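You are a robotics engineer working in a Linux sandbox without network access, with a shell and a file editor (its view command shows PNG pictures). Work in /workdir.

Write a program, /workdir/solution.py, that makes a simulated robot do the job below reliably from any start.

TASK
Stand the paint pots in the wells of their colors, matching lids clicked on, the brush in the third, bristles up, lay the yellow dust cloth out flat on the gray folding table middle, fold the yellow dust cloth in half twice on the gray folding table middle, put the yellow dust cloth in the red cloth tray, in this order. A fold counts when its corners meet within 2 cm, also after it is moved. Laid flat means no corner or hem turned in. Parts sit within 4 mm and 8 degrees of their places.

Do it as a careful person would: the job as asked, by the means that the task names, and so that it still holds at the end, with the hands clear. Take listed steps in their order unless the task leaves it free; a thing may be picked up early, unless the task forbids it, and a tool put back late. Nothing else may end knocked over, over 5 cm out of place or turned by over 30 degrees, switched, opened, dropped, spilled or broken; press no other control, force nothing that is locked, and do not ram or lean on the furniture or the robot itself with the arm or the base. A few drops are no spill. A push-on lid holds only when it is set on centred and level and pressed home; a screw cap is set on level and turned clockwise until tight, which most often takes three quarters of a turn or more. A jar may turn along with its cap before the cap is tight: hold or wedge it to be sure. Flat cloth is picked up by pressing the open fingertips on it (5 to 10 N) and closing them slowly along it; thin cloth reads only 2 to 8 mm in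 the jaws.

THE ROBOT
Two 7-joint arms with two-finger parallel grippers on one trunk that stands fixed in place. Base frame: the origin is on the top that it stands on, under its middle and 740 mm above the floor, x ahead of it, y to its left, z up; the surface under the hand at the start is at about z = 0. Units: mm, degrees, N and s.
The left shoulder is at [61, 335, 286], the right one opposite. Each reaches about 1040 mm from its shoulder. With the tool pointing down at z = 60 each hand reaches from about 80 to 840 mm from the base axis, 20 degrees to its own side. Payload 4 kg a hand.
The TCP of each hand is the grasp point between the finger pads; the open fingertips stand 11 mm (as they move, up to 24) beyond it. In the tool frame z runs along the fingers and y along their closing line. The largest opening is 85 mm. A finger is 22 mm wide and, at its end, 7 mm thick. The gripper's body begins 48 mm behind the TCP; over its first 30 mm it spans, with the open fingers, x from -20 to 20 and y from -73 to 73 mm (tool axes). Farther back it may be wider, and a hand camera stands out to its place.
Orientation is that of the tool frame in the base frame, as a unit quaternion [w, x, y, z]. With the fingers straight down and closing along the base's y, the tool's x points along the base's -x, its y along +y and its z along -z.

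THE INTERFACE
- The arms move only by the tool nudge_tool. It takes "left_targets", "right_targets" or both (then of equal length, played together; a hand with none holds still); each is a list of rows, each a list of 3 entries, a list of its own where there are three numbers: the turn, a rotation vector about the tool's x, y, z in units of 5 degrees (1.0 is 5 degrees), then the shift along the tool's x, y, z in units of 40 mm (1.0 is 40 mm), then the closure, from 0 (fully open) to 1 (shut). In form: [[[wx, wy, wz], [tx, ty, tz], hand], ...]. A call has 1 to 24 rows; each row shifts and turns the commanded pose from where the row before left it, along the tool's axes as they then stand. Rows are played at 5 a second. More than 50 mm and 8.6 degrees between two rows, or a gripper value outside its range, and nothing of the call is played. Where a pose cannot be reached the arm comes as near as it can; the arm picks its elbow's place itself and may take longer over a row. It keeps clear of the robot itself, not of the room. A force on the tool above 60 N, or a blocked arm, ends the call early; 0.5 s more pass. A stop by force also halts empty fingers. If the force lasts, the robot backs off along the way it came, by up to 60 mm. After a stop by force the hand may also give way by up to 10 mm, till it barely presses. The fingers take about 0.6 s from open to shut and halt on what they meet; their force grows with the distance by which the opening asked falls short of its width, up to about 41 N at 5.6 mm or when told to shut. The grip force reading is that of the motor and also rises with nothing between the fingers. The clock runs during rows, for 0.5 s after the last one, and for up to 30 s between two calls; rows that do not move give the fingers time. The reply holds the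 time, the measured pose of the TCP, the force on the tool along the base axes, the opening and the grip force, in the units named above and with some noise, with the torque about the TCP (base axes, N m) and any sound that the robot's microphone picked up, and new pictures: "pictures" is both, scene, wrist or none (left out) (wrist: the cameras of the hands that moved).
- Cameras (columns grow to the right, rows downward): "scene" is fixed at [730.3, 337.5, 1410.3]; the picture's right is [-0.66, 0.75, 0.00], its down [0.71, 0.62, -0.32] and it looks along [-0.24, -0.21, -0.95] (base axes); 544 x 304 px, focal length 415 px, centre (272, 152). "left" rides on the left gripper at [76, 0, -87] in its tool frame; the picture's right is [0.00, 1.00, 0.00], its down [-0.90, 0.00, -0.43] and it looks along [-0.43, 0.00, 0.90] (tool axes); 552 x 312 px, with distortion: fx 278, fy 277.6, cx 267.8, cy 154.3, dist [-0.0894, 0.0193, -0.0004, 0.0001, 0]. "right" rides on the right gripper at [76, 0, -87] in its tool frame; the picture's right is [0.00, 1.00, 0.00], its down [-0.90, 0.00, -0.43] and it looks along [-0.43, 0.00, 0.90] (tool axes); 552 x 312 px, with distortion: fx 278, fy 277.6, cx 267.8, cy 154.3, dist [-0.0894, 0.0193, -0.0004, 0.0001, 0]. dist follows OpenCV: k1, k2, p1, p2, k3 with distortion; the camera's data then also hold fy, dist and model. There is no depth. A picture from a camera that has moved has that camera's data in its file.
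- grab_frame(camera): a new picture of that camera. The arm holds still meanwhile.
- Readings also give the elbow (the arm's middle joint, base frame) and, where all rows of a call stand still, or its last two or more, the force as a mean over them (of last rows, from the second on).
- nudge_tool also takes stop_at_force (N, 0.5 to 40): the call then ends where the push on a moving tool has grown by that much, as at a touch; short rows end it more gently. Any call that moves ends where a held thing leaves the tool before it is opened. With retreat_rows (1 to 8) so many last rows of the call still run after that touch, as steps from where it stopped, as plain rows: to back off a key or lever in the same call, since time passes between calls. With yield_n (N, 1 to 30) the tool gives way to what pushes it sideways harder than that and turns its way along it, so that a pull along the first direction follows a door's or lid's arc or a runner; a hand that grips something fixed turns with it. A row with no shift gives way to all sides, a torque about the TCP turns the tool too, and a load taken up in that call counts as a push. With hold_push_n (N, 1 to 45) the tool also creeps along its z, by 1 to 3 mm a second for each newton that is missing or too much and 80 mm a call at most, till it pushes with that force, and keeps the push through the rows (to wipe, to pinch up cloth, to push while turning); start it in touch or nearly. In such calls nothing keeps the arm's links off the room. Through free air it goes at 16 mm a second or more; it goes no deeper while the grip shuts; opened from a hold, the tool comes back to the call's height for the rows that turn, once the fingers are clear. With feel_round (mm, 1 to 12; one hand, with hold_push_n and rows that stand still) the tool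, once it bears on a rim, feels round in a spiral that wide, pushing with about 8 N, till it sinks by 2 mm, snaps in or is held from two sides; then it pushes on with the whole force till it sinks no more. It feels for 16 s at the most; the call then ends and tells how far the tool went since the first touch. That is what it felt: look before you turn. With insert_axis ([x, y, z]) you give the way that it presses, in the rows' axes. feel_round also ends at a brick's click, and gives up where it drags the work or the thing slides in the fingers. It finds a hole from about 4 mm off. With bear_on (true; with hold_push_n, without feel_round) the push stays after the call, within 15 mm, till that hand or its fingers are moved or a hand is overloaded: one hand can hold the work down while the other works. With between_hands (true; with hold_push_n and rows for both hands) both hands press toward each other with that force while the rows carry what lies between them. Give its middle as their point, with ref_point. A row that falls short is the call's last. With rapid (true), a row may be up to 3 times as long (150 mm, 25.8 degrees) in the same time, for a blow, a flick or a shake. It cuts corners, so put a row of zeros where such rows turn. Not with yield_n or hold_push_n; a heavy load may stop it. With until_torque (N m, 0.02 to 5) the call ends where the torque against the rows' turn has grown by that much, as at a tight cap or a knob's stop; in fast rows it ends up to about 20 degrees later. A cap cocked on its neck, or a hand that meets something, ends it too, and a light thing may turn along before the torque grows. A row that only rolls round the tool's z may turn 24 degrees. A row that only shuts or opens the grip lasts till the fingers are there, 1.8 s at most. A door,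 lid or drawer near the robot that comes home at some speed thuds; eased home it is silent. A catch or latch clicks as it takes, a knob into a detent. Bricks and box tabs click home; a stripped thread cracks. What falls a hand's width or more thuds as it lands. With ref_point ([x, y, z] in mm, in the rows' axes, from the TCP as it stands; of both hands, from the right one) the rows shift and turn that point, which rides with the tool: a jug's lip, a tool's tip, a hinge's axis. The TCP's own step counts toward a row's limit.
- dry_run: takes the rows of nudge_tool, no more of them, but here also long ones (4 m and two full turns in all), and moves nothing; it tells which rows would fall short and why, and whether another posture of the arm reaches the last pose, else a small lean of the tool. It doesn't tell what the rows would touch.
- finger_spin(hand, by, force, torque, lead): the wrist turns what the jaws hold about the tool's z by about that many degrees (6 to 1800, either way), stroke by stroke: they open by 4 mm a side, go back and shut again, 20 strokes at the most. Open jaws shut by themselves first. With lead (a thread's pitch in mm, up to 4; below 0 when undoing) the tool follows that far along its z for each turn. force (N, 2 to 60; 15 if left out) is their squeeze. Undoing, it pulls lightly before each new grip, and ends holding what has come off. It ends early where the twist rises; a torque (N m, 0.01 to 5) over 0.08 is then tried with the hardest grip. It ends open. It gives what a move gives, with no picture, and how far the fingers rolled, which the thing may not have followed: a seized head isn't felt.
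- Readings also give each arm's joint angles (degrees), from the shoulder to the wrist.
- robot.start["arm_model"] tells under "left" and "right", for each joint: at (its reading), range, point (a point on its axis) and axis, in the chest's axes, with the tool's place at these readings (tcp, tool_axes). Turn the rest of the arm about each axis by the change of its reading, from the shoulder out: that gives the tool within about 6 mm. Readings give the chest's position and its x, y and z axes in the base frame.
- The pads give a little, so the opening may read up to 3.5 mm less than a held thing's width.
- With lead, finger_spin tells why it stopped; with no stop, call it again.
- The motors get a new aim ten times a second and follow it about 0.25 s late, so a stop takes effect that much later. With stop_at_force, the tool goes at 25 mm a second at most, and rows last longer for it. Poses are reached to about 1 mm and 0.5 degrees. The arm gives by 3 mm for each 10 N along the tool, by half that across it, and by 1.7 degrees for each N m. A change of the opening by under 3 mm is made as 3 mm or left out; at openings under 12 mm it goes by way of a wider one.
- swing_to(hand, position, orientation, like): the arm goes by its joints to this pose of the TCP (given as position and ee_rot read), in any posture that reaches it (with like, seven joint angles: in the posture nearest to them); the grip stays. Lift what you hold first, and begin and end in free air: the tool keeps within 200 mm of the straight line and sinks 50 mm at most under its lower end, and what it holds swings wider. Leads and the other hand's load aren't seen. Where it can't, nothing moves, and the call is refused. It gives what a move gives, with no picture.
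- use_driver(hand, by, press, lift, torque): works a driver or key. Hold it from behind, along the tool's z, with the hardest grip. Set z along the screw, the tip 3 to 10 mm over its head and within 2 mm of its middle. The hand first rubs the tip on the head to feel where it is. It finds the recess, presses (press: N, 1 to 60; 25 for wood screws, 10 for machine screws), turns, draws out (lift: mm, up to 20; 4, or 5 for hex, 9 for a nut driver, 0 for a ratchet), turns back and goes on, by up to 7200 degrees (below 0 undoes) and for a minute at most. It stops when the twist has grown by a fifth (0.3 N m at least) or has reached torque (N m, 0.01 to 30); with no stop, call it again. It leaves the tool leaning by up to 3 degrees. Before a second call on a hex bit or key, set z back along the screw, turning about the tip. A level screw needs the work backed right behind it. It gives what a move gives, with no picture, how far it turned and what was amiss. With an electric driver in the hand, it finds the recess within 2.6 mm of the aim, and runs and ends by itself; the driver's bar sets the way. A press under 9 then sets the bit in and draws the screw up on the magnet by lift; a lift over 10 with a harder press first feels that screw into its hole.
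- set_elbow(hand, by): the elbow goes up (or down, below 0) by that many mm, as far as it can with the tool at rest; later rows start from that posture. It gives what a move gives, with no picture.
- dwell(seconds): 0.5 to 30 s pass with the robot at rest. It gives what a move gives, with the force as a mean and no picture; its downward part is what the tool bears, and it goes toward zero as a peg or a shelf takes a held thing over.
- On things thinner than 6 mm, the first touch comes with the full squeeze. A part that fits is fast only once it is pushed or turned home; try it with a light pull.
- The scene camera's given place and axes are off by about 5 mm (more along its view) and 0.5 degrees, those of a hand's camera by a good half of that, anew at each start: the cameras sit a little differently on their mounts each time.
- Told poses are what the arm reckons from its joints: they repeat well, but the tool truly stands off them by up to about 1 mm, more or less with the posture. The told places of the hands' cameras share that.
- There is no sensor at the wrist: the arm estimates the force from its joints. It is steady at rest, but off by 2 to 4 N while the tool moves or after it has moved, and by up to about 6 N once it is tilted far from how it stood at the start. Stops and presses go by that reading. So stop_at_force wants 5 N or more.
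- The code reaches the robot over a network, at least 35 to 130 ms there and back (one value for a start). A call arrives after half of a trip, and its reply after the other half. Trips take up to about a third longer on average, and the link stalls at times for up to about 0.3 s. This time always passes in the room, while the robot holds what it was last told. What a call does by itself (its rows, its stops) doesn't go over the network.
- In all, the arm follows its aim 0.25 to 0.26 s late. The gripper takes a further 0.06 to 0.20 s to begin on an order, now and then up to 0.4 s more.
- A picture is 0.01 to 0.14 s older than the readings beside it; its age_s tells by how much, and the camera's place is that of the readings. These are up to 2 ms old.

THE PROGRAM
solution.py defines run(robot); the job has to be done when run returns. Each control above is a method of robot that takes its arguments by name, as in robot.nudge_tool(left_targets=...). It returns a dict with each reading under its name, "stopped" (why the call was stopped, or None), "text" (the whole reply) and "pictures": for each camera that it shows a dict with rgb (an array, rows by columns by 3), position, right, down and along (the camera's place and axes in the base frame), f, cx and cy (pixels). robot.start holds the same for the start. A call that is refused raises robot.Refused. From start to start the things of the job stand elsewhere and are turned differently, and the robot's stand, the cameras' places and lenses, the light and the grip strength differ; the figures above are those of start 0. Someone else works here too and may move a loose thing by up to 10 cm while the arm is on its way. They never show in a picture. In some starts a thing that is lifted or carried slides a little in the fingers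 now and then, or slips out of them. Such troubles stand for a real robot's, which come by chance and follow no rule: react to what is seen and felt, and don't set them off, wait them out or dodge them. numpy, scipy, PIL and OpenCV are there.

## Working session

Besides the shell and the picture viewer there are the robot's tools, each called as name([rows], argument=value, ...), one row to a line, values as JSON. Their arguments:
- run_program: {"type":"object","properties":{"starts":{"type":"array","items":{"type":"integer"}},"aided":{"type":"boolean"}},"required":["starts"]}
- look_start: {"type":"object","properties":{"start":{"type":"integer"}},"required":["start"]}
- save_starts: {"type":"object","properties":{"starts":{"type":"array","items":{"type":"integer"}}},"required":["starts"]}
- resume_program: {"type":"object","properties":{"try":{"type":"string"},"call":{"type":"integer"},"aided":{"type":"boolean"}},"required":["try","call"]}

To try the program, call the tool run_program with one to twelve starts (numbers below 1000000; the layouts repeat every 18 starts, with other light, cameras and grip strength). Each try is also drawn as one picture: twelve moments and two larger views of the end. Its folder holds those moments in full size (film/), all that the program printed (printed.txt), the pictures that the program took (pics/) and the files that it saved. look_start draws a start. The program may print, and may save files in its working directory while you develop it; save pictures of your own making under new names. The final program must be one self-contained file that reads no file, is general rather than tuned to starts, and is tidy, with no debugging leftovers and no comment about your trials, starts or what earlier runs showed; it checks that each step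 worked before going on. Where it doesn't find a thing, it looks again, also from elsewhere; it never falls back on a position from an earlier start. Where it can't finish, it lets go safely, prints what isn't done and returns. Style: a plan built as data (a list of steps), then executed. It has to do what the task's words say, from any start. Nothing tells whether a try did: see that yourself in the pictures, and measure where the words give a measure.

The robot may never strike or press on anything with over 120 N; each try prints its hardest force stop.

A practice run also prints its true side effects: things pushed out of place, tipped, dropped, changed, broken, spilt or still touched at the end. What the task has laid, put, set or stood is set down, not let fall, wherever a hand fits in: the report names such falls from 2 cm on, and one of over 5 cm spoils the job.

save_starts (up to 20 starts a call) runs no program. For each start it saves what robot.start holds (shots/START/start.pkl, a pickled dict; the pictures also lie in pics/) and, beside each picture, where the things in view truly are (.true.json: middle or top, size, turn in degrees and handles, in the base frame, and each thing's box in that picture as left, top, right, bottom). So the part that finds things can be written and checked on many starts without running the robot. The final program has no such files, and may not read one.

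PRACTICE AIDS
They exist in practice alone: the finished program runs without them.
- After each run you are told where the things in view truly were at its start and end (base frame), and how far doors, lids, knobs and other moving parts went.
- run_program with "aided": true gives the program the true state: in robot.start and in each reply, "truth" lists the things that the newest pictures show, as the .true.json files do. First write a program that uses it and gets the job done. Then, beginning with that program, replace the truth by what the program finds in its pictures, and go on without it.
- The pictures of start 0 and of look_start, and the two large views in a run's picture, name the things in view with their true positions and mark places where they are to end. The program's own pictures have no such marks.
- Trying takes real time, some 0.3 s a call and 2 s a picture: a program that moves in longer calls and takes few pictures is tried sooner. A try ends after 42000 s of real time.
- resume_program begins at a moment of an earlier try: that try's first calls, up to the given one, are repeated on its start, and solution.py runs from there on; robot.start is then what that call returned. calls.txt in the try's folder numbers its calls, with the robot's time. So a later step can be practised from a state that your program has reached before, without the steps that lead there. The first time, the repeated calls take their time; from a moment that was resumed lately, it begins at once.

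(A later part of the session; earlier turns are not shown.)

```bash
cd /workdir && cat src/a_core.py | sed -n 1,263p
```

```text
import contextlib
import dataclasses
import functools
import itertools
import math
import re

import cv2
import numpy as np
from scipy import ndimage, optimize
from scipy.spatial.transform import Rotation

FULL_OPEN = 85.0
CAMERA_TILT = 25.5
CAMERA_PLACE = np.array([76.0, 0.0, -87.0])
WRIST_TO_TCP = 309.5
GIVE = 0.3                      # mm that the arm gives along the tool for each newton


class Trouble(Exception):
    """A step cannot go on as planned."""


# ---------------------------------------------------------------- geometry
# A hand's pose is seven numbers: x, y, z of the TCP, the heading of the tool's x (the camera's side),
# the lean of the fingers toward the base's x and y, in degrees, and the opening.

def unit(v):
    v = np.asarray(v, float)
    return v / max(np.linalg.norm(v), 1e-9)


def apart(a, b):
    return float(np.linalg.norm(np.asarray(a)[:2] - np.asarray(b)[:2]))


def heading(degrees):
    return np.array([math.cos(math.radians(degrees)), math.sin(math.radians(degrees))])


def bearing(v):
    return math.degrees(math.atan2(v[1], v[0]))


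def wrap(degrees, period=360.0):
    return (degrees + period / 2) % period - period / 2


def across(v):
    return np.array([-v[1], v[0]])


def spun(v, degrees):
    """Vectors in the plane, turned anticlockwise."""
    c, s = heading(degrees)
    return np.asarray(v, float) @ np.array([[c, s], [-s, c]])


def pose(xy, z, yaw, lean=(0.0, 0.0), opening=FULL_OPEN):
    return np.array([xy[0], xy[1], z, yaw, lean[0], lean[1], opening], float)


def axes_of(p):
    """The tool's axes, as columns, for one pose or an array of poses."""
    flat = np.radians(np.reshape(p, (-1, 7))[:, 3:6])
    zero = np.zeros(len(flat))
    c, s = np.cos(flat[:, 0]), np.sin(flat[:, 0])
    upright = np.stack([c, s, zero, s, -c, zero, zero, zero, zero - 1], 1).reshape(-1, 3, 3)
    lean = Rotation.from_rotvec(np.c_[flat[:, 2], -flat[:, 1], zero]).as_matrix()
    return (lean @ upright).reshape(np.shape(p)[:-1] + (3, 3))


def pose_of(position, axes, near_yaw, opening):
    z = axes[:, 2]
    lean = unit(z[:2]) * math.degrees(math.acos(np.clip(-z[2], -1, 1)))
    upright = Rotation.from_rotvec([-lean[1], lean[0], 0.0], degrees=True).as_matrix() @ axes
    return pose(position, position[2], near_yaw + wrap(bearing(upright[:, 0]) - near_yaw), lean, opening)


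def moved(p, dxy=(0.0, 0.0), dz=0.0, opening=None):
    p = p + np.array([dxy[0], dxy[1], dz, 0, 0, 0, 0.0])
    if opening is not None:
        p[6] = opening
    return p


def tip_reach(opening):
    """How far the fingertips stand beyond the TCP at this opening."""
    return 24.0 - 0.935 * (56.94 - np.sqrt(57.15 ** 2 - (opening / 2 - 4.9) ** 2))


def tip_pose(xy, z, yaw, lean=(0.0, 0.0), opening=0.0):
    """The pose that puts the middle between the fingertips at this place."""
    return by_tips(pose(xy, z, yaw, lean, opening))


def by_tips(poses):
    """Poses given by the place of the fingertips, as poses of the TCP."""
    poses = np.array(poses)
    poses[..., :3] -= axes_of(poses)[..., 2] * tip_reach(poses[..., 6, None])
    return poses


def tip_of(p):
    return p[:3] + axes_of(p)[:, 2] * tip_reach(p[6])


def view_pose(xy, height, yaw, tilt=CAMERA_TILT, opening=FULL_OPEN):
    """The pose whose camera looks at this place from this height: straight down at the full tilt."""
    p = pose(np.asarray(xy)[:2] + heading(yaw) * height * math.tan(math.radians(CAMERA_TILT - tilt)),
             height, yaw, heading(yaw) * tilt, opening)
    p[:3] -= axes_of(p) @ CAMERA_PLACE
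    return p


def rows_between(a, b, step=45.0, angle=8.0):
    d = b - a
    tilt, lean = math.hypot(d[4], d[5]), max(math.hypot(a[4], a[5]), math.hypot(b[4], b[5]))
    return max(np.linalg.norm(d[:3]) / step, math.hypot(abs(d[3]) + tilt * lean / 120, tilt) / angle)


# ---------------------------------------------------------------- the arms

class Kinematics:
    """An arm's joints, worked for many postures at once."""

    def __init__(self, model, chest, chest_axes, sign):
        frame = np.array(chest_axes, float).T
        self.sign = sign
        self.rest = np.radians(model["at"])
        self.limits = np.array(model["range"], float)
        self.points = np.array(model["point"]) @ frame.T + chest
        self.axes = np.array([unit(a) for a in model["axis"]]) @ frame.T
        self.skews = np.array([np.cross(np.eye(3), a) for a in self.axes])
        self.tcp = frame @ model["tcp"] + chest
        self.tool = Rotation.from_matrix(frame @ np.array(model["tool_axes"]).T).as_matrix()
        self.foot, self.shoulder = self.points[0], self.points[1]
        self.upper = np.linalg.norm(self.points[3] - self.points[1])
        self.fore = np.linalg.norm(self.points[5] - self.points[3])

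    def forward(self, q):
        """For each posture: the TCP, the tool's axes, and each joint's point and axis."""
        rot, shift = np.tile(np.eye(3), (len(q), 1, 1)), np.zeros((len(q), 3))
        points, axes = np.empty((len(q), 7, 3)), np.empty((len(q), 7, 3))
        for i, skew in enumerate(self.skews):
            points[:, i], axes[:, i] = rot @ self.points[i] + shift, rot @ self.axes[i]
            angle = (q[:, i] - self.rest[i])[:, None, None]
            rot = rot @ (np.eye(3) + np.sin(angle) * skew + (1 - np.cos(angle)) * (skew @ skew))
            shift = points[:, i] - rot @ self.points[i]
        return rot @ self.tcp + shift, rot @ self.tool, points, axes

    def follow(self, q, poses, rounds=3):
        """The postures that the least joint motion reaches, their joints' points, and the misses in mm."""
        goal, q = axes_of(poses), q.copy()
        for left in range(rounds, -1, -1):
            tcp, tool, points, axes = self.forward(q)
            twist = np.cross(tool, goal, axis=1).sum(2) / 2
            miss = np.c_[poses[:, :3] - tcp, 200 * twist]
            size = np.linalg.norm(miss, axis=1)
            if not left or size.max() < 1:
                return q, points, size
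            jac = np.concatenate([np.cross(axes, tcp[:, None] - points), 200 * axes], 2)
            miss *= np.minimum(1, 120 / np.maximum(size, 1e-6))[:, None]
            q += (jac @ np.linalg.solve(jac.transpose(0, 2, 1) @ jac + 60 * np.eye(6), miss[..., None]))[..., 0]

    def upright(self, poses):
        """The postures with the elbow up that reach these poses."""
        z = axes_of(poses)[:, :, 2]
        arm = poses[:, :3] - WRIST_TO_TCP * z - self.shoulder
        span = np.clip(np.linalg.norm(arm, axis=1), abs(self.upper - self.fore) + 1, self.upper + self.fore - 1)
        azimuth = np.arctan2(arm[:, 1], arm[:, 0])
        lift = np.arctan2(np.hypot(arm[:, 0], arm[:, 1]), arm[:, 2]) - np.arccos(
            (self.upper ** 2 + span ** 2 - self.fore ** 2) / (2 * self.upper * span))
        bend = np.arccos((span ** 2 - self.upper ** 2 - self.fore ** 2) / (2 * self.upper * self.fore))
        pitch = np.arctan2(z[:, 0] * np.cos(azimuth) + z[:, 1] * np.sin(azimuth), z[:, 2]) % (2 * np.pi)
        roll = -self.sign * (np.radians(poses[:, 3]) - azimuth)
        q = np.c_[-self.sign * azimuth, lift, 0 * lift, bend, 0 * lift, pitch - lift - bend, roll]
        return self.follow(q, poses, 12)[0]


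def swivel(points):
    """How far the elbow has swung out of the upright plane through the shoulder and the wrist, in degrees."""
    upper, reach = points[..., 3, :] - points[..., 1, :], points[..., 5, :] - points[..., 1, :]
    side = np.cross([0, 0, 1.0], reach)
    over = np.cross(reach, side) / np.linalg.norm(reach, axis=-1, keepdims=True)
    return abs(np.degrees(np.arctan2((upper * side).sum(-1), (upper * over).sum(-1))))


class Hand:
    """One arm: its model, its newest readings and the pose that it was last told."""

    def __init__(self, side, start):
        self.side = side
        self.sign = 1 if side == "left" else -1
        self.model = Kinematics(start["arm_model"][side], np.array(start["chest position"]), start["chest axes"],
                                self.sign)
        self.read(start)
        self.aim = moved(self.pose, opening=FULL_OPEN)

    def read(self, reply):
        def get(name):
            return np.array(reply[f"{self.side}_{name}"], float)

        w, x, y, z = get("ee_rot")
        self.joints = np.radians(get("joint angles"))
        self.swivel = float(swivel(self.model.forward(self.joints[None])[2])[0])
        self.force = get("wrist_force")
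        self.opening = float(get("gripper_width"))
        rolled = self.joints.copy()
        rolled[[4, 6]] = 0
        axes = self.model.forward(rolled[None])[3][0]
        yaw = wrap(bearing(axes[5]) - 90) - self.sign * math.degrees(
            self.joints[6] + self.joints[4] * math.cos(self.joints[5]))
        self.pose = pose_of(get("position"), Rotation.from_quat([x, y, z, w]).as_matrix(), yaw, self.opening)

    def outward(self, xy):
        """The heading from the shoulder to this place: the middle of the wrist's range there."""
        return bearing(np.asarray(xy)[:2] - self.model.shoulder[:2])

    def yaws(self, xy, yaw, period=180.0):
        """The headings, whole periods from this one, that lie in the wrist's range at this place."""
        middle = self.outward(xy)
        first = middle + wrap(yaw - middle, period)
        count = int(180 / period) + 1
        return [first + k * period for k in range(-count, count + 1) if abs(first + k * period - middle) < 165]


class Path:
    """Rows for one hand or both, gathered before they are played."""

    def __init__(self, *hands):
        self.hands = hands
        self.rows = {hand: [hand.aim] for hand in hands}

    def ends(self):
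        return [self.rows[hand][-1] for hand in self.hands]

    def to(self, *goals, speed=220.0, rows=1):
        """Straight on to one pose for each hand, at most at this speed in mm/s."""
        count = max([rows] + [math.ceil(rows_between(a, b, speed / 5) - 1e-6) for a, b in zip(self.ends(), goals)])
        for hand, start, goal in zip(self.hands, self.ends(), goals):
            self.rows[hand] += [start + (goal - start) * i / count for i in range(1, count + 1)]
        return self

    def through(self, keys, speed=220.0):
        """On through a list of poses for each hand, without halting at them."""
        keys = np.array([np.vstack([start, way]) for start, way in zip(self.ends(), keys)])
        legs = [max(rows_between(a, b, speed / 5) for a, b in zip(keys[:, i], keys[:, i + 1])) + 1e-6
                for i in range(keys.shape[1] - 1)]
        marks = np.r_[0, np.cumsum(legs)]
        times = np.linspace(0, marks[-1], math.ceil(marks[-1]) + 1)[1:]
        for hand, way in zip(self.hands, keys):
            self.rows[hand] += list(np.array([np.interp(times, marks, column) for column in way.T]).T)
        return self

    def up(self, dz, **how):
        return self.to(*[moved(p, dz=dz) for p in self.ends()], **how)

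    def grip(self, opening, rows=1):
        return self.to(*[moved(p, opening=opening) for p in self.ends()], rows=rows)

    def wait(self, rows):
        return self.to(*self.ends(), rows=rows)
```

```bash
cd /workdir && cat t_h.py | head -40; timeout 500 python3 t_h.py 2>&1 | tail -70 | cut -c1-150
```

```text
import sys,glob,pickle
from lib import *
out=[]
for run in sys.argv[1:]:
  for s in starts_of(run):
    try: S=load(run,s)
    except Exception: continue
    prev=None
    for sh in S:
        c=sh['truth'].get('yellow dust cloth')
        if not c or sh['camera']!='left' or not ('see' in sh['tag'] or 'look' in sh['tag']): continue
        C=np.array(c['own_corners'])
        if not (max(np.linalg.norm(C[0]-C[3]),np.linalg.norm(C[1]-C[2]))<30 and np.linalg.norm(C[0]-C[1])>240 and c['top_z']<24 and c['lies_open']>.48): continue
        v=seen(sh)
        if not 300<v.place[2]<420: continue
        try: sheet=Sheet(v,np.array(c['centre'][:2]))
        except Exception: continue
        if not sheet.whole: continue
        U=unit((C[1]-C[0]+C[2]-C[3])[:2]); W=across(U); W*=np.sign((C[:,:2].mean(0)-np.array(c['centre'][:2]))@W)
        m=C[:,:2].mean(0); like=np.array([m-U*137,m-U*137-W*167,m+U*137-W*167,m+U*137]); q=ordered(sheet.quad(),like)
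        a,b=(C[3]-C[0])[:2],(C[2]-C[1])[:2]; f=sheet.flaws(HALF)
        out.append(dict(run=run,s=s,n=sh['n'],top=c['top_z'],skew=(a+b)@U/2,a=(a@U,a@W),b=(b@U,b@W),q=q,C=C,f=f,t01=C[:2,2].sum()>C[2:,2].sum()))
pickle.dump(out,open('halves.pk','wb'))
for o in sorted(out,key=lambda o:max(np.hypot(*o['a']),np.hypot(*o['b']))):
    q=o['q']; print(f"{o['run']} {o['s']:3} n{o['n']:3} top{o['top']:3.0f} {'01' if o['t01'] else '23'} skew{o['skew']:5.1f} a({o['a'][0]:5.1f},{o['a'][1]:5.1f}) b({o['b'][0]:5.1f},{o['b'][1]:5.1f}) | open {apart(q[0],q[3]):.1f} crease {apart(q[1],q[2]):.1f} sides {apart(q[0],q[1]):.1f} {apart(q[2],q[3]):.1f} w{o['f'][2]:.1f} c{o['f'][3]:.1f}")
```

```bash
cd /workdir && sed -n 1,140p src/e_parts.py; grep -n "class Tray" -A32 src/d_things.py
```

```text
# ---------------------------------------------------------------- looking about

SURVEY = (((430, 330), 450, 0), ((640, 300), 450, 0), ((540, 20), 430, -20))
FURTHER = (((560, 440), 340, 30), ((700, 160), 340, -10), ((340, 400), 340, 20), ((400, 130), 340, -20),
           ((700, 420), 340, 10), ((480, -120), 380, -40), ((260, 60), 400, -20))
HALF_TABLE = np.array([540.0, 450.0])


class Scene:
    """What the left hand's camera has shown of the table and the things on it."""

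    def __init__(self, body):
        self.body, self.hand = body, body.left
        self.mount, self.gray = np.zeros(6), None
        self.holder, self.tray = Holder(), Tray()
        self.parts = {part.name: part for part in (
            Pot("cream pot", "cream"), Pot("green pot", "green"), Lid("cream lid", "cream"), Lid("green lid", "green"),
            Brush("brush", "handle"))}
        self.seated, self.heap, self.middle = [], [], None
        body.things = self.blocks

    def blocks(self, without=()):
        things = [thing for thing in (self.holder, self.tray, *self.parts.values()) if thing not in without]
        return [piece for thing in things if thing.xy is not None for piece in thing.blocks] + self.heap

    def shoot(self, hand=None):
        hand = hand or self.hand
        picture = self.body.robot.grab_frame(camera=hand.side)["pictures"][hand.side]
        view = View(picture, hand.opening, self.mount * (hand is self.hand), np.ones(3) if self.gray is None else self.gray)
        if self.gray is None:
            colours = view.plan(0, view.place, 150, 5)[1].reshape(-1, 3)
            shade, red, blue = np.median(colours, 0)
            self.gray = np.exp(shade + np.array([red, 0, blue]))
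            view.balance(self.gray)
        return view

    def look(self, xy, height, yaw=None, tilt=CAMERA_TILT, ahead=0.0):
        """A picture from above with this place so far ahead of its middle, taken in an easy pose near the one asked for."""
        hand = self.hand
        yaw = hand.outward(xy) / 2 if yaw is None else yaw
        options = np.array(list(itertools.product((0, -25, 25, -50, 50, -80, 80), (0, -8, 8, -16, 16, -24), (0, -40))))
        poses = np.array([view_pose(xy[:2] - heading(yaw + turn) * ahead, height + lower, yaw + turn, tilt + more)
                          for turn, more, lower in options])
        costs = self.body.rate({hand: poses[:, None]}) + ((options / [50, 12, 40]) ** 2).sum(1)
        self.body.travel({hand: poses[np.argmin(costs)]})
        self.body.play(Path(hand).wait(1))
        return self.shoot()

    def follow_holder(self, view):
        seen = self.holder.find(view)
        for part in self.seated if seen else ():
            part.xy = self.holder.well(part.colour)
        return seen

    def assign(self, parts, views, near, reach, foot=0.0):
        """Seeks these parts round a place, no two of them on one spot; gives those that were found."""
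        grid = np.mgrid[-reach:reach:4.0, -reach:reach:4.0].reshape(2, -1).T + near[:2]
        taken = [piece for thing in (self.holder, *self.parts.values()) if thing not in parts and thing.xy is not None
                 and not (foot and thing is self.holder) for piece in thing.blocks]
        grid = grid[plan_gap(grid, np.array(taken)).min(1) > 6] if taken else grid
        options = [[(score, xy) for score, xy in sightings(part, views, grid, foot) if score > part.LEAST_MATCH]
                   + [(0.0, None)] for part in parts]

        def worth(choice):
            places = [xy for _, xy in choice if xy is not None]
            return sum(score for score, _ in choice) - any(apart(a, b) < 32 for a, b in itertools.combinations(places, 2))

        found = []
        for part, (_, xy) in zip(parts, max(itertools.product(*options), key=worth)):
            if xy is not None:
                part.xy, part.foot = xy, foot
                found.append(part)
        return found

    def mark_heap(self, views):
        """Notes where the crumpled cloth lies, to keep clear of it."""
        cells = np.zeros((0, 2))
        for view in views:
            grid, colours, seen = view.plan(10, (320, 80), 360, 6)
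            cells = np.vstack([cells, grid[opened((likeness(colours, "yellow") > 0.4) & seen, 1)]])
        spots, counts = np.unique(np.round(cells / 45) * 45, axis=0, return_counts=True)
        self.heap = [block(xy, xy, 20, 35) for xy in spots[counts > 30]]

    def survey(self):
        """Finds the table's edges and all that stands on it, and learns how the camera sits."""
        body, parts = self.body, list(self.parts.values())
        body.travel({self.hand: view_pose(*SURVEY[0]), body.right: body.rest_pose(body.right)})
        views, calibrated = [], False
        for count, spot in enumerate(SURVEY + FURTHER, 1):
            views.append(self.look(*spot))
            for box in (self.holder, self.tray):
                if box.xy is None or apart(box.xy, views[-1].place) < 200:
                    box.find(views[-1], views[-1].place, 400)
            if count < len(SURVEY) or self.holder.xy is None:
                continue
            if not calibrated:
                calibrated = self.calibrate()
                for view in views:
                    view.mount(self.mount)
            edges = table_edge(views, 0, (100, 480)), table_edge(views, 1, (280, 680))
            if len(self.assign(parts, views, np.array([520, 200]), 420)) == len(parts) and None not in edges \
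                    and self.tray.xy is not None:
                break
        if self.holder.xy is None or None in edges:
            raise Trouble("the pot holder or the table's edges were not found")
        self.middle = np.array(edges) - HALF_TABLE
        body.table = table_top(edges[1])
        self.mark_heap(views)

    def calibrate(self):
        """Learns how the camera sits from pictures of the holder from four sides."""
        views = []
        for yaw, height, tilt in ((-100, 250, 20), (-10, 240, 25), (80, 250, 20), (10, 250, 5)):
            views.append(self.look(self.holder.xy, height, yaw, tilt))
            self.holder.find(views[-1])
        mount, miss = self.holder.calibrate(views)
        if miss < 1.5:
            self.mount = mount
            views[-1].mount(mount)
            self.holder.find(views[-1])
        return miss < 1.5

    def seek(self, part):
        """Looks for a loose part: where it was last known, and then all over the table."""
        views, was = [], part.xy
        for spot in (((was, 330),) if was is not None else ()) + SURVEY + FURTHER:
            views.append(self.look(*spot))
            if apart(views[-1].place, self.holder.xy) < 160:
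                self.follow_holder(views[-1])
            loose = [other for other in self.parts.values() if other not in self.seated
                     and (other is part or other.xy is not None and apart(other.xy, views[-1].place) < 200)]
            for foot in (0.0, self.holder.TOP):
                near, reach = (self.holder.xy, 100) if foot else (views[-1].place, 400)
                if part in self.assign([part] if foot else loose, views[-1:], near, reach, foot):
                    return
        raise Trouble(f"the {part.name} was not found")


91:class Tray(Box):
92-    name = "tray"
93-    COLOUR, LENGTH, WIDTH, TOP = "red", 225.0, 195.0, 30.0
94-    INSIDE, FLOOR = np.array([214.0, 184.0]), 4.0
95-
96-    @property
97-    def blocks(self):
98-        corners = rectangle(self.xy, self.yaw, self.LENGTH - 5, self.WIDTH - 5)
99-        return [block(a, b, 3, self.TOP) for a, b in zip(corners, np.roll(corners, 1, 0))]
100-
101-
102-class Holder(Box):
103-    """The block with the three wells; its yaw is the heading from the brush's well to the others."""
104-    name = "pot holder"
105-    COLOUR, LENGTH, WIDTH, TOP = "wood", 186.0, 80.0, 22.0
106-    FLOOR = 5.0
107-    WELLS = {"handle": ((-65.0, -8.0), 12.0), "green": ((-5.0, -8.0), 23.0), "cream": ((61.0, -8.0), 23.0)}
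108-
109-    def well(self, colour):
110-        return self.xy + spun(self.WELLS[colour][0], self.yaw)
111-
112-    @property
113-    def blocks(self):
114-        return [block(self.xy + spun((-73, v), self.yaw), self.xy + spun((73, v), self.yaw), 24, self.TOP)
115-                for v in (-20, 20)]
116-
117-    def outline(self, view, place):
118-        outline = super().outline(view, place)
119-        for colour, (middle, radius) in self.WELLS.items():
120-            outline.arc(np.r_[middle, self.TOP], radius, "wood", 1, count=30)
121-            label = rectangle((middle[0], 28), 0, 50, 18)
122-            for a, b in zip(label, np.roll(label, -1, 0)) if colour != "handle" else ():
123-                outline.line(np.r_[a, self.TOP], np.r_[b, self.TOP], np.r_[unit(across(b - a)), 0], "wood",
```

```bash
cd /workdir && timeout 550 python3 t_h.py 025 026 2>&1 | tail -60 | cut -c1-130
```

```text
026  71 n 56 top  6 01 skew -0.6 a(  0.7, -2.7) b( -1.9, -1.2) | open 278.6 crease 276.1 sides 166.8 166.6 w1.3 c2.0
026  71 n 55 top  7 01 skew -0.4 a(  0.7, -2.7) b( -1.5, -2.6) | open 278.5 crease 275.7 sides 167.0 166.7 w1.8 c2.5
025  69 n 58 top  9 23 skew  1.7 a(  1.3,  1.8) b(  2.2,  2.3) | open 270.5 crease 272.3 sides 167.1 164.3 w2.8 c3.3
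025  57 n 64 top 12 01 skew  1.9 a(  0.9,  0.5) b(  2.9, -3.0) | open 277.7 crease 276.8 sides 164.4 170.6 w1.3 c3.6
025  57 n 65 top  6 01 skew  1.9 a(  0.9,  0.5) b(  2.9, -3.0) | open 278.0 crease 277.2 sides 165.6 166.7 w0.8 c3.6
026  80 n 58 top 10 23 skew  2.5 a(  0.8,  2.1) b(  4.2, -1.5) | open 278.2 crease 278.0 sides 166.3 163.7 w1.0 c3.1
025  77 n 67 top  7 01 skew -2.1 a(  0.4, -1.4) b( -4.6, -2.0) | open 278.6 crease 277.1 sides 166.1 167.4 w1.4 c1.5
025  77 n 70 top 16 01 skew  3.0 a(  4.1,  1.0) b(  1.8, -4.7) | open 263.9 crease 276.4 sides 164.4 168.3 w2.6 c3.6
025  77 n 71 top 16 01 skew  3.0 a(  4.1,  1.0) b(  1.8, -4.7) | open 264.0 crease 276.0 sides 163.5 168.4 w2.8 c4.6
026  80 n 57 top 19 23 skew  3.2 a(  1.4,  4.2) b(  5.0,  0.7) | open 281.2 crease 279.1 sides 169.1 163.3 w1.2 c7.2
025  54 n 70 top 10 01 skew  0.6 a(  4.6, -2.8) b( -3.4,  1.2) | open 273.2 crease 273.3 sides 165.0 164.6 w3.2 c3.2
025  65 n 53 top  8 23 skew  4.0 a(  2.6,  4.3) b(  5.3, -0.9) | open 281.1 crease 276.6 sides 167.5 165.0 w2.8 c3.8
025  77 n 66 top 12 01 skew -1.5 a(  1.2, -1.9) b( -4.2, -3.3) | open 278.0 crease 275.7 sides 170.0 166.9 w2.3 c3.6
026  55 n 53 top 11 01 skew  3.9 a(  2.2,  0.5) b(  5.6,  1.7) | open 278.1 crease 275.5 sides 165.5 167.9 w2.2 c3.5
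026  55 n 54 top  6 01 skew  3.4 a(  1.2,  0.7) b(  5.6,  1.6) | open 278.5 crease 275.7 sides 165.6 166.6 w1.0 c3.3
025  65 n 59 top 13 23 skew -2.4 a( -2.2,  0.2) b( -2.7,  5.2) | open 274.8 crease 273.0 sides 163.0 170.7 w4.4 c4.4
025  57 n 68 top  9 01 skew -4.4 a( -4.7, -1.9) b( -4.1,  4.5) | open 275.9 crease 272.9 sides 166.3 164.7 w1.3 c3.9
025  81 n 56 top 18 23 skew -3.0 a( -6.0, -2.1) b( -0.1,  6.0) | open 255.4 crease 276.5 sides 166.6 164.8 w3.7 c6.5
026  75 n 58 top  9 23 skew  5.0 a(  4.3,  1.4) b(  5.7,  2.8) | open 279.6 crease 276.2 sides 167.4 164.4 w1.3 c3.1
025  54 n 67 top 13 01 skew  1.0 a(  5.9, -3.1) b( -3.9,  2.1) | open 267.8 crease 274.0 sides 164.4 164.4 w2.5 c2.6
025  54 n 63 top 13 01 skew -3.4 a( -4.2, -6.3) b( -2.5,  2.0) | open 270.4 crease 273.1 sides 165.7 164.8 w1.3 c2.3
025  54 n 60 top  8 01 skew  3.9 a(  7.7, -1.2) b(  0.2, -2.2) | open 280.7 crease 275.2 sides 166.1 166.7 w1.1 c2.4
025  70 n 73 top 11 23 skew  6.7 a(  5.7,  1.3) b(  7.8,  0.6) | open 281.4 crease 276.0 sides 167.6 165.1 w0.8 c3.8
025  70 n 72 top 16 23 skew  6.0 a(  4.3,  1.4) b(  7.8,  0.6) | open 282.2 crease 275.7 sides 171.8 163.4 w1.7 c5.9
026  75 n 57 top 19 23 skew  4.6 a(  3.5,  3.5) b(  5.7,  5.6) | open 280.3 crease 278.0 sides 169.1 168.5 w1.0 c5.4
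025  62 n 69 top 10 23 skew  6.7 a(  7.8,  2.1) b(  5.7, -4.2) | open 282.7 crease 277.8 sides 166.5 163.9 w3.1 c4.1
025  62 n 70 top 10 23 skew  6.4 a(  7.8,  2.1) b(  4.9, -3.6) | open 281.2 crease 278.6 sides 165.6 165.6 w0.9 c4.1
025  65 n 52 top 16 23 skew  5.0 a(  3.2,  7.4) b(  6.8,  1.8) | open 282.7 crease 276.7 sides 171.1 167.3 w1.6 c6.1
025  54 n 59 top 16 01 skew  4.1 a(  7.0, -4.1) b(  1.3, -6.2) | open 281.3 crease 277.4 sides 168.9 169.0 w0.8 c2.9
026  73 n 48 top 14 23 skew  4.9 a(  2.1,  3.6) b(  7.7,  3.7) | open 280.0 crease 273.6 sides 167.7 166.3 w1.4 c3.4
026  73 n 49 top  8 23 skew  4.9 a(  2.1,  3.6) b(  7.7,  3.7) | open 280.1 crease 274.7 sides 169.0 166.1 w1.4 c2.8
025  69 n 55 top 10 23 skew  7.3 a(  6.1,  3.4) b(  8.6, -0.9) | open 281.1 crease 277.2 sides 166.6 164.1 w0.9 c3.5
025  62 n 73 top 16 23 skew  2.1 a(  9.2,  0.8) b( -5.0,  0.6) | open 274.7 crease 273.9 sides 165.9 164.9 w1.0 c2.5
026  74 n 46 top  8 23 skew  8.1 a(  7.1,  1.4) b(  9.2,  2.1) | open 283.8 crease 276.5 sides 167.1 164.1 w2.2 c4.1
026  74 n 45 top 13 23 skew  8.5 a(  7.8,  2.2) b(  9.2,  3.6) | open 284.1 crease 279.0 sides 170.2 164.1 w3.0 c4.0
025  81 n 47 top  7 23 skew  2.4 a(  0.9,  4.0) b(  3.8,  9.1) | open 276.2 crease 277.3 sides 165.1 168.7 w2.6 c2.9
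025  77 n 77 top 15 01 skew  6.2 a(  4.2,  0.8) b(  8.2, -5.7) | open 276.7 crease 275.5 sides 165.8 168.4 w3.0 c5.3
025  77 n 74 top 15 01 skew  6.5 a(  5.3,  2.5) b(  7.8, -6.3) | open 277.8 crease 275.4 sides 165.5 168.3 w1.8 c4.9
025  69 n 54 top 19 23 skew  8.1 a(  6.0,  5.7) b( 10.3,  0.1) | open 283.6 crease 276.8 sides 170.2 165.5 w1.5 c5.9
025  58 n 55 top 10 23 skew  7.8 a(  9.2,  4.9) b(  6.4,  2.1) | open 282.2 crease 276.8 sides 168.7 164.9 w1.1 c6.3
025  81 n 50 top 11 23 skew -4.5 a( -6.0, -3.0) b( -3.1, 10.0) | open 271.4 crease 275.8 sides 163.2 168.0 w1.3 c2.1
025  58 n 54 top 18 23 skew  7.8 a(  9.2,  4.9) b(  6.4,  2.1) | open 282.2 crease 276.2 sides 170.5 168.0 w1.4 c7.1
025  81 n 46 top 16 23 skew  2.3 a(  0.9,  5.0) b(  3.8, 10.1) | open 276.8 crease 276.8 sides 168.4 170.2 w1.0 c3.4
025  67 n 53 top  7 01 skew 10.5 a( 11.0,  1.9) b( 10.0, -2.1) | open 287.5 crease 268.5 sides 166.2 164.9 w1.6 c4.6
026  68 n 48 top 14 23 skew  9.2 a(  8.5,  8.5) b(  9.9, -1.4) | open 282.9 crease 277.7 sides 171.8 163.9 w1.0 c6.1
026  68 n 47 top 16 23 skew  8.8 a(  7.8,  9.2) b(  9.9, -1.4) | open 283.7 crease 276.0 sides 171.5 166.5 w0.9 c6.7
025  67 n 52 top  9 01 skew 11.0 a( 12.0,  1.9) b( 10.0, -3.1) | open 288.2 crease 267.2 sides 166.6 164.6 w3.6 c4.9
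026  71 n 59 top 16 01 skew -7.3 a( -7.9, -9.5) b( -6.7,  2.1) | open 270.2 crease 272.2 sides 172.5 163.5 w5.0 c5.4
026  56 n 65 top 13 01 skew  1.1 a(  3.8, -3.3) b( -1.6,-12.9) | open 276.0 crease 278.0 sides 166.9 171.9 w1.4 c3.3
025  81 n 53 top 11 23 skew -6.5 a(-13.7, -7.5) b(  0.8,  6.0) | open 272.1 crease 275.7 sides 164.6 166.2 w3.9 c4.7
025  65 n 56 top 18 23 skew -5.5 a(  0.8, -0.5) b(-11.9, 11.1) | open 272.2 crease 272.6 sides 163.9 169.3 w3.0 c8.4
026  56 n 64 top 17 01 skew  1.9 a(  5.2, -5.1) b( -1.5,-17.4) | open 278.8 crease 276.3 sides 170.1 169.0 w1.3 c5.0
025  65 n 62 top 18 23 skew -8.9 a(  0.5,  0.8) b(-18.4, 13.9) | open 272.4 crease 273.1 sides 164.4 169.0 w3.7 c10.2
025  78 n 65 top 15 23 skew 16.0 a( 10.5,  3.9) b( 21.5, 11.4) | open 283.7 crease 278.0 sides 169.4 163.2 w1.9 c5.1
025  78 n 66 top 10 23 skew 16.0 a( 10.5,  3.9) b( 21.6, 11.3) | open 283.7 crease 277.1 sides 166.8 165.9 w1.0 c5.3
025  67 n 73 top 20 23 skew  9.4 a(  0.0, 10.3) b( 18.7, 17.0) | open 276.2 crease 276.7 sides 169.3 162.4 w1.6 c5.9
025  67 n 74 top 11 23 skew  9.4 a(  0.0, 10.3) b( 18.7, 17.0) | open 275.4 crease 279.0 sides 165.8 163.3 w1.7 c2.5
026  88 n 58 top 16 23 skew 11.1 a( 17.5,-19.3) b(  4.6, -2.3) | open 278.3 crease 273.4 sides 168.7 169.8 w1.7 c6.5
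026  88 n 59 top  8 01 skew 11.2 a( 17.6,-19.3) b(  4.8, -1.3) | open 278.4 crease 274.0 sides 165.8 169.3 w1.4 c5.5
025  62 n 76 top 19 23 skew -9.5 a(  5.0,  0.6) b(-23.9, 11.7) | open 273.1 crease 278.1 sides 165.7 168.1 w6.3 c6.3
```

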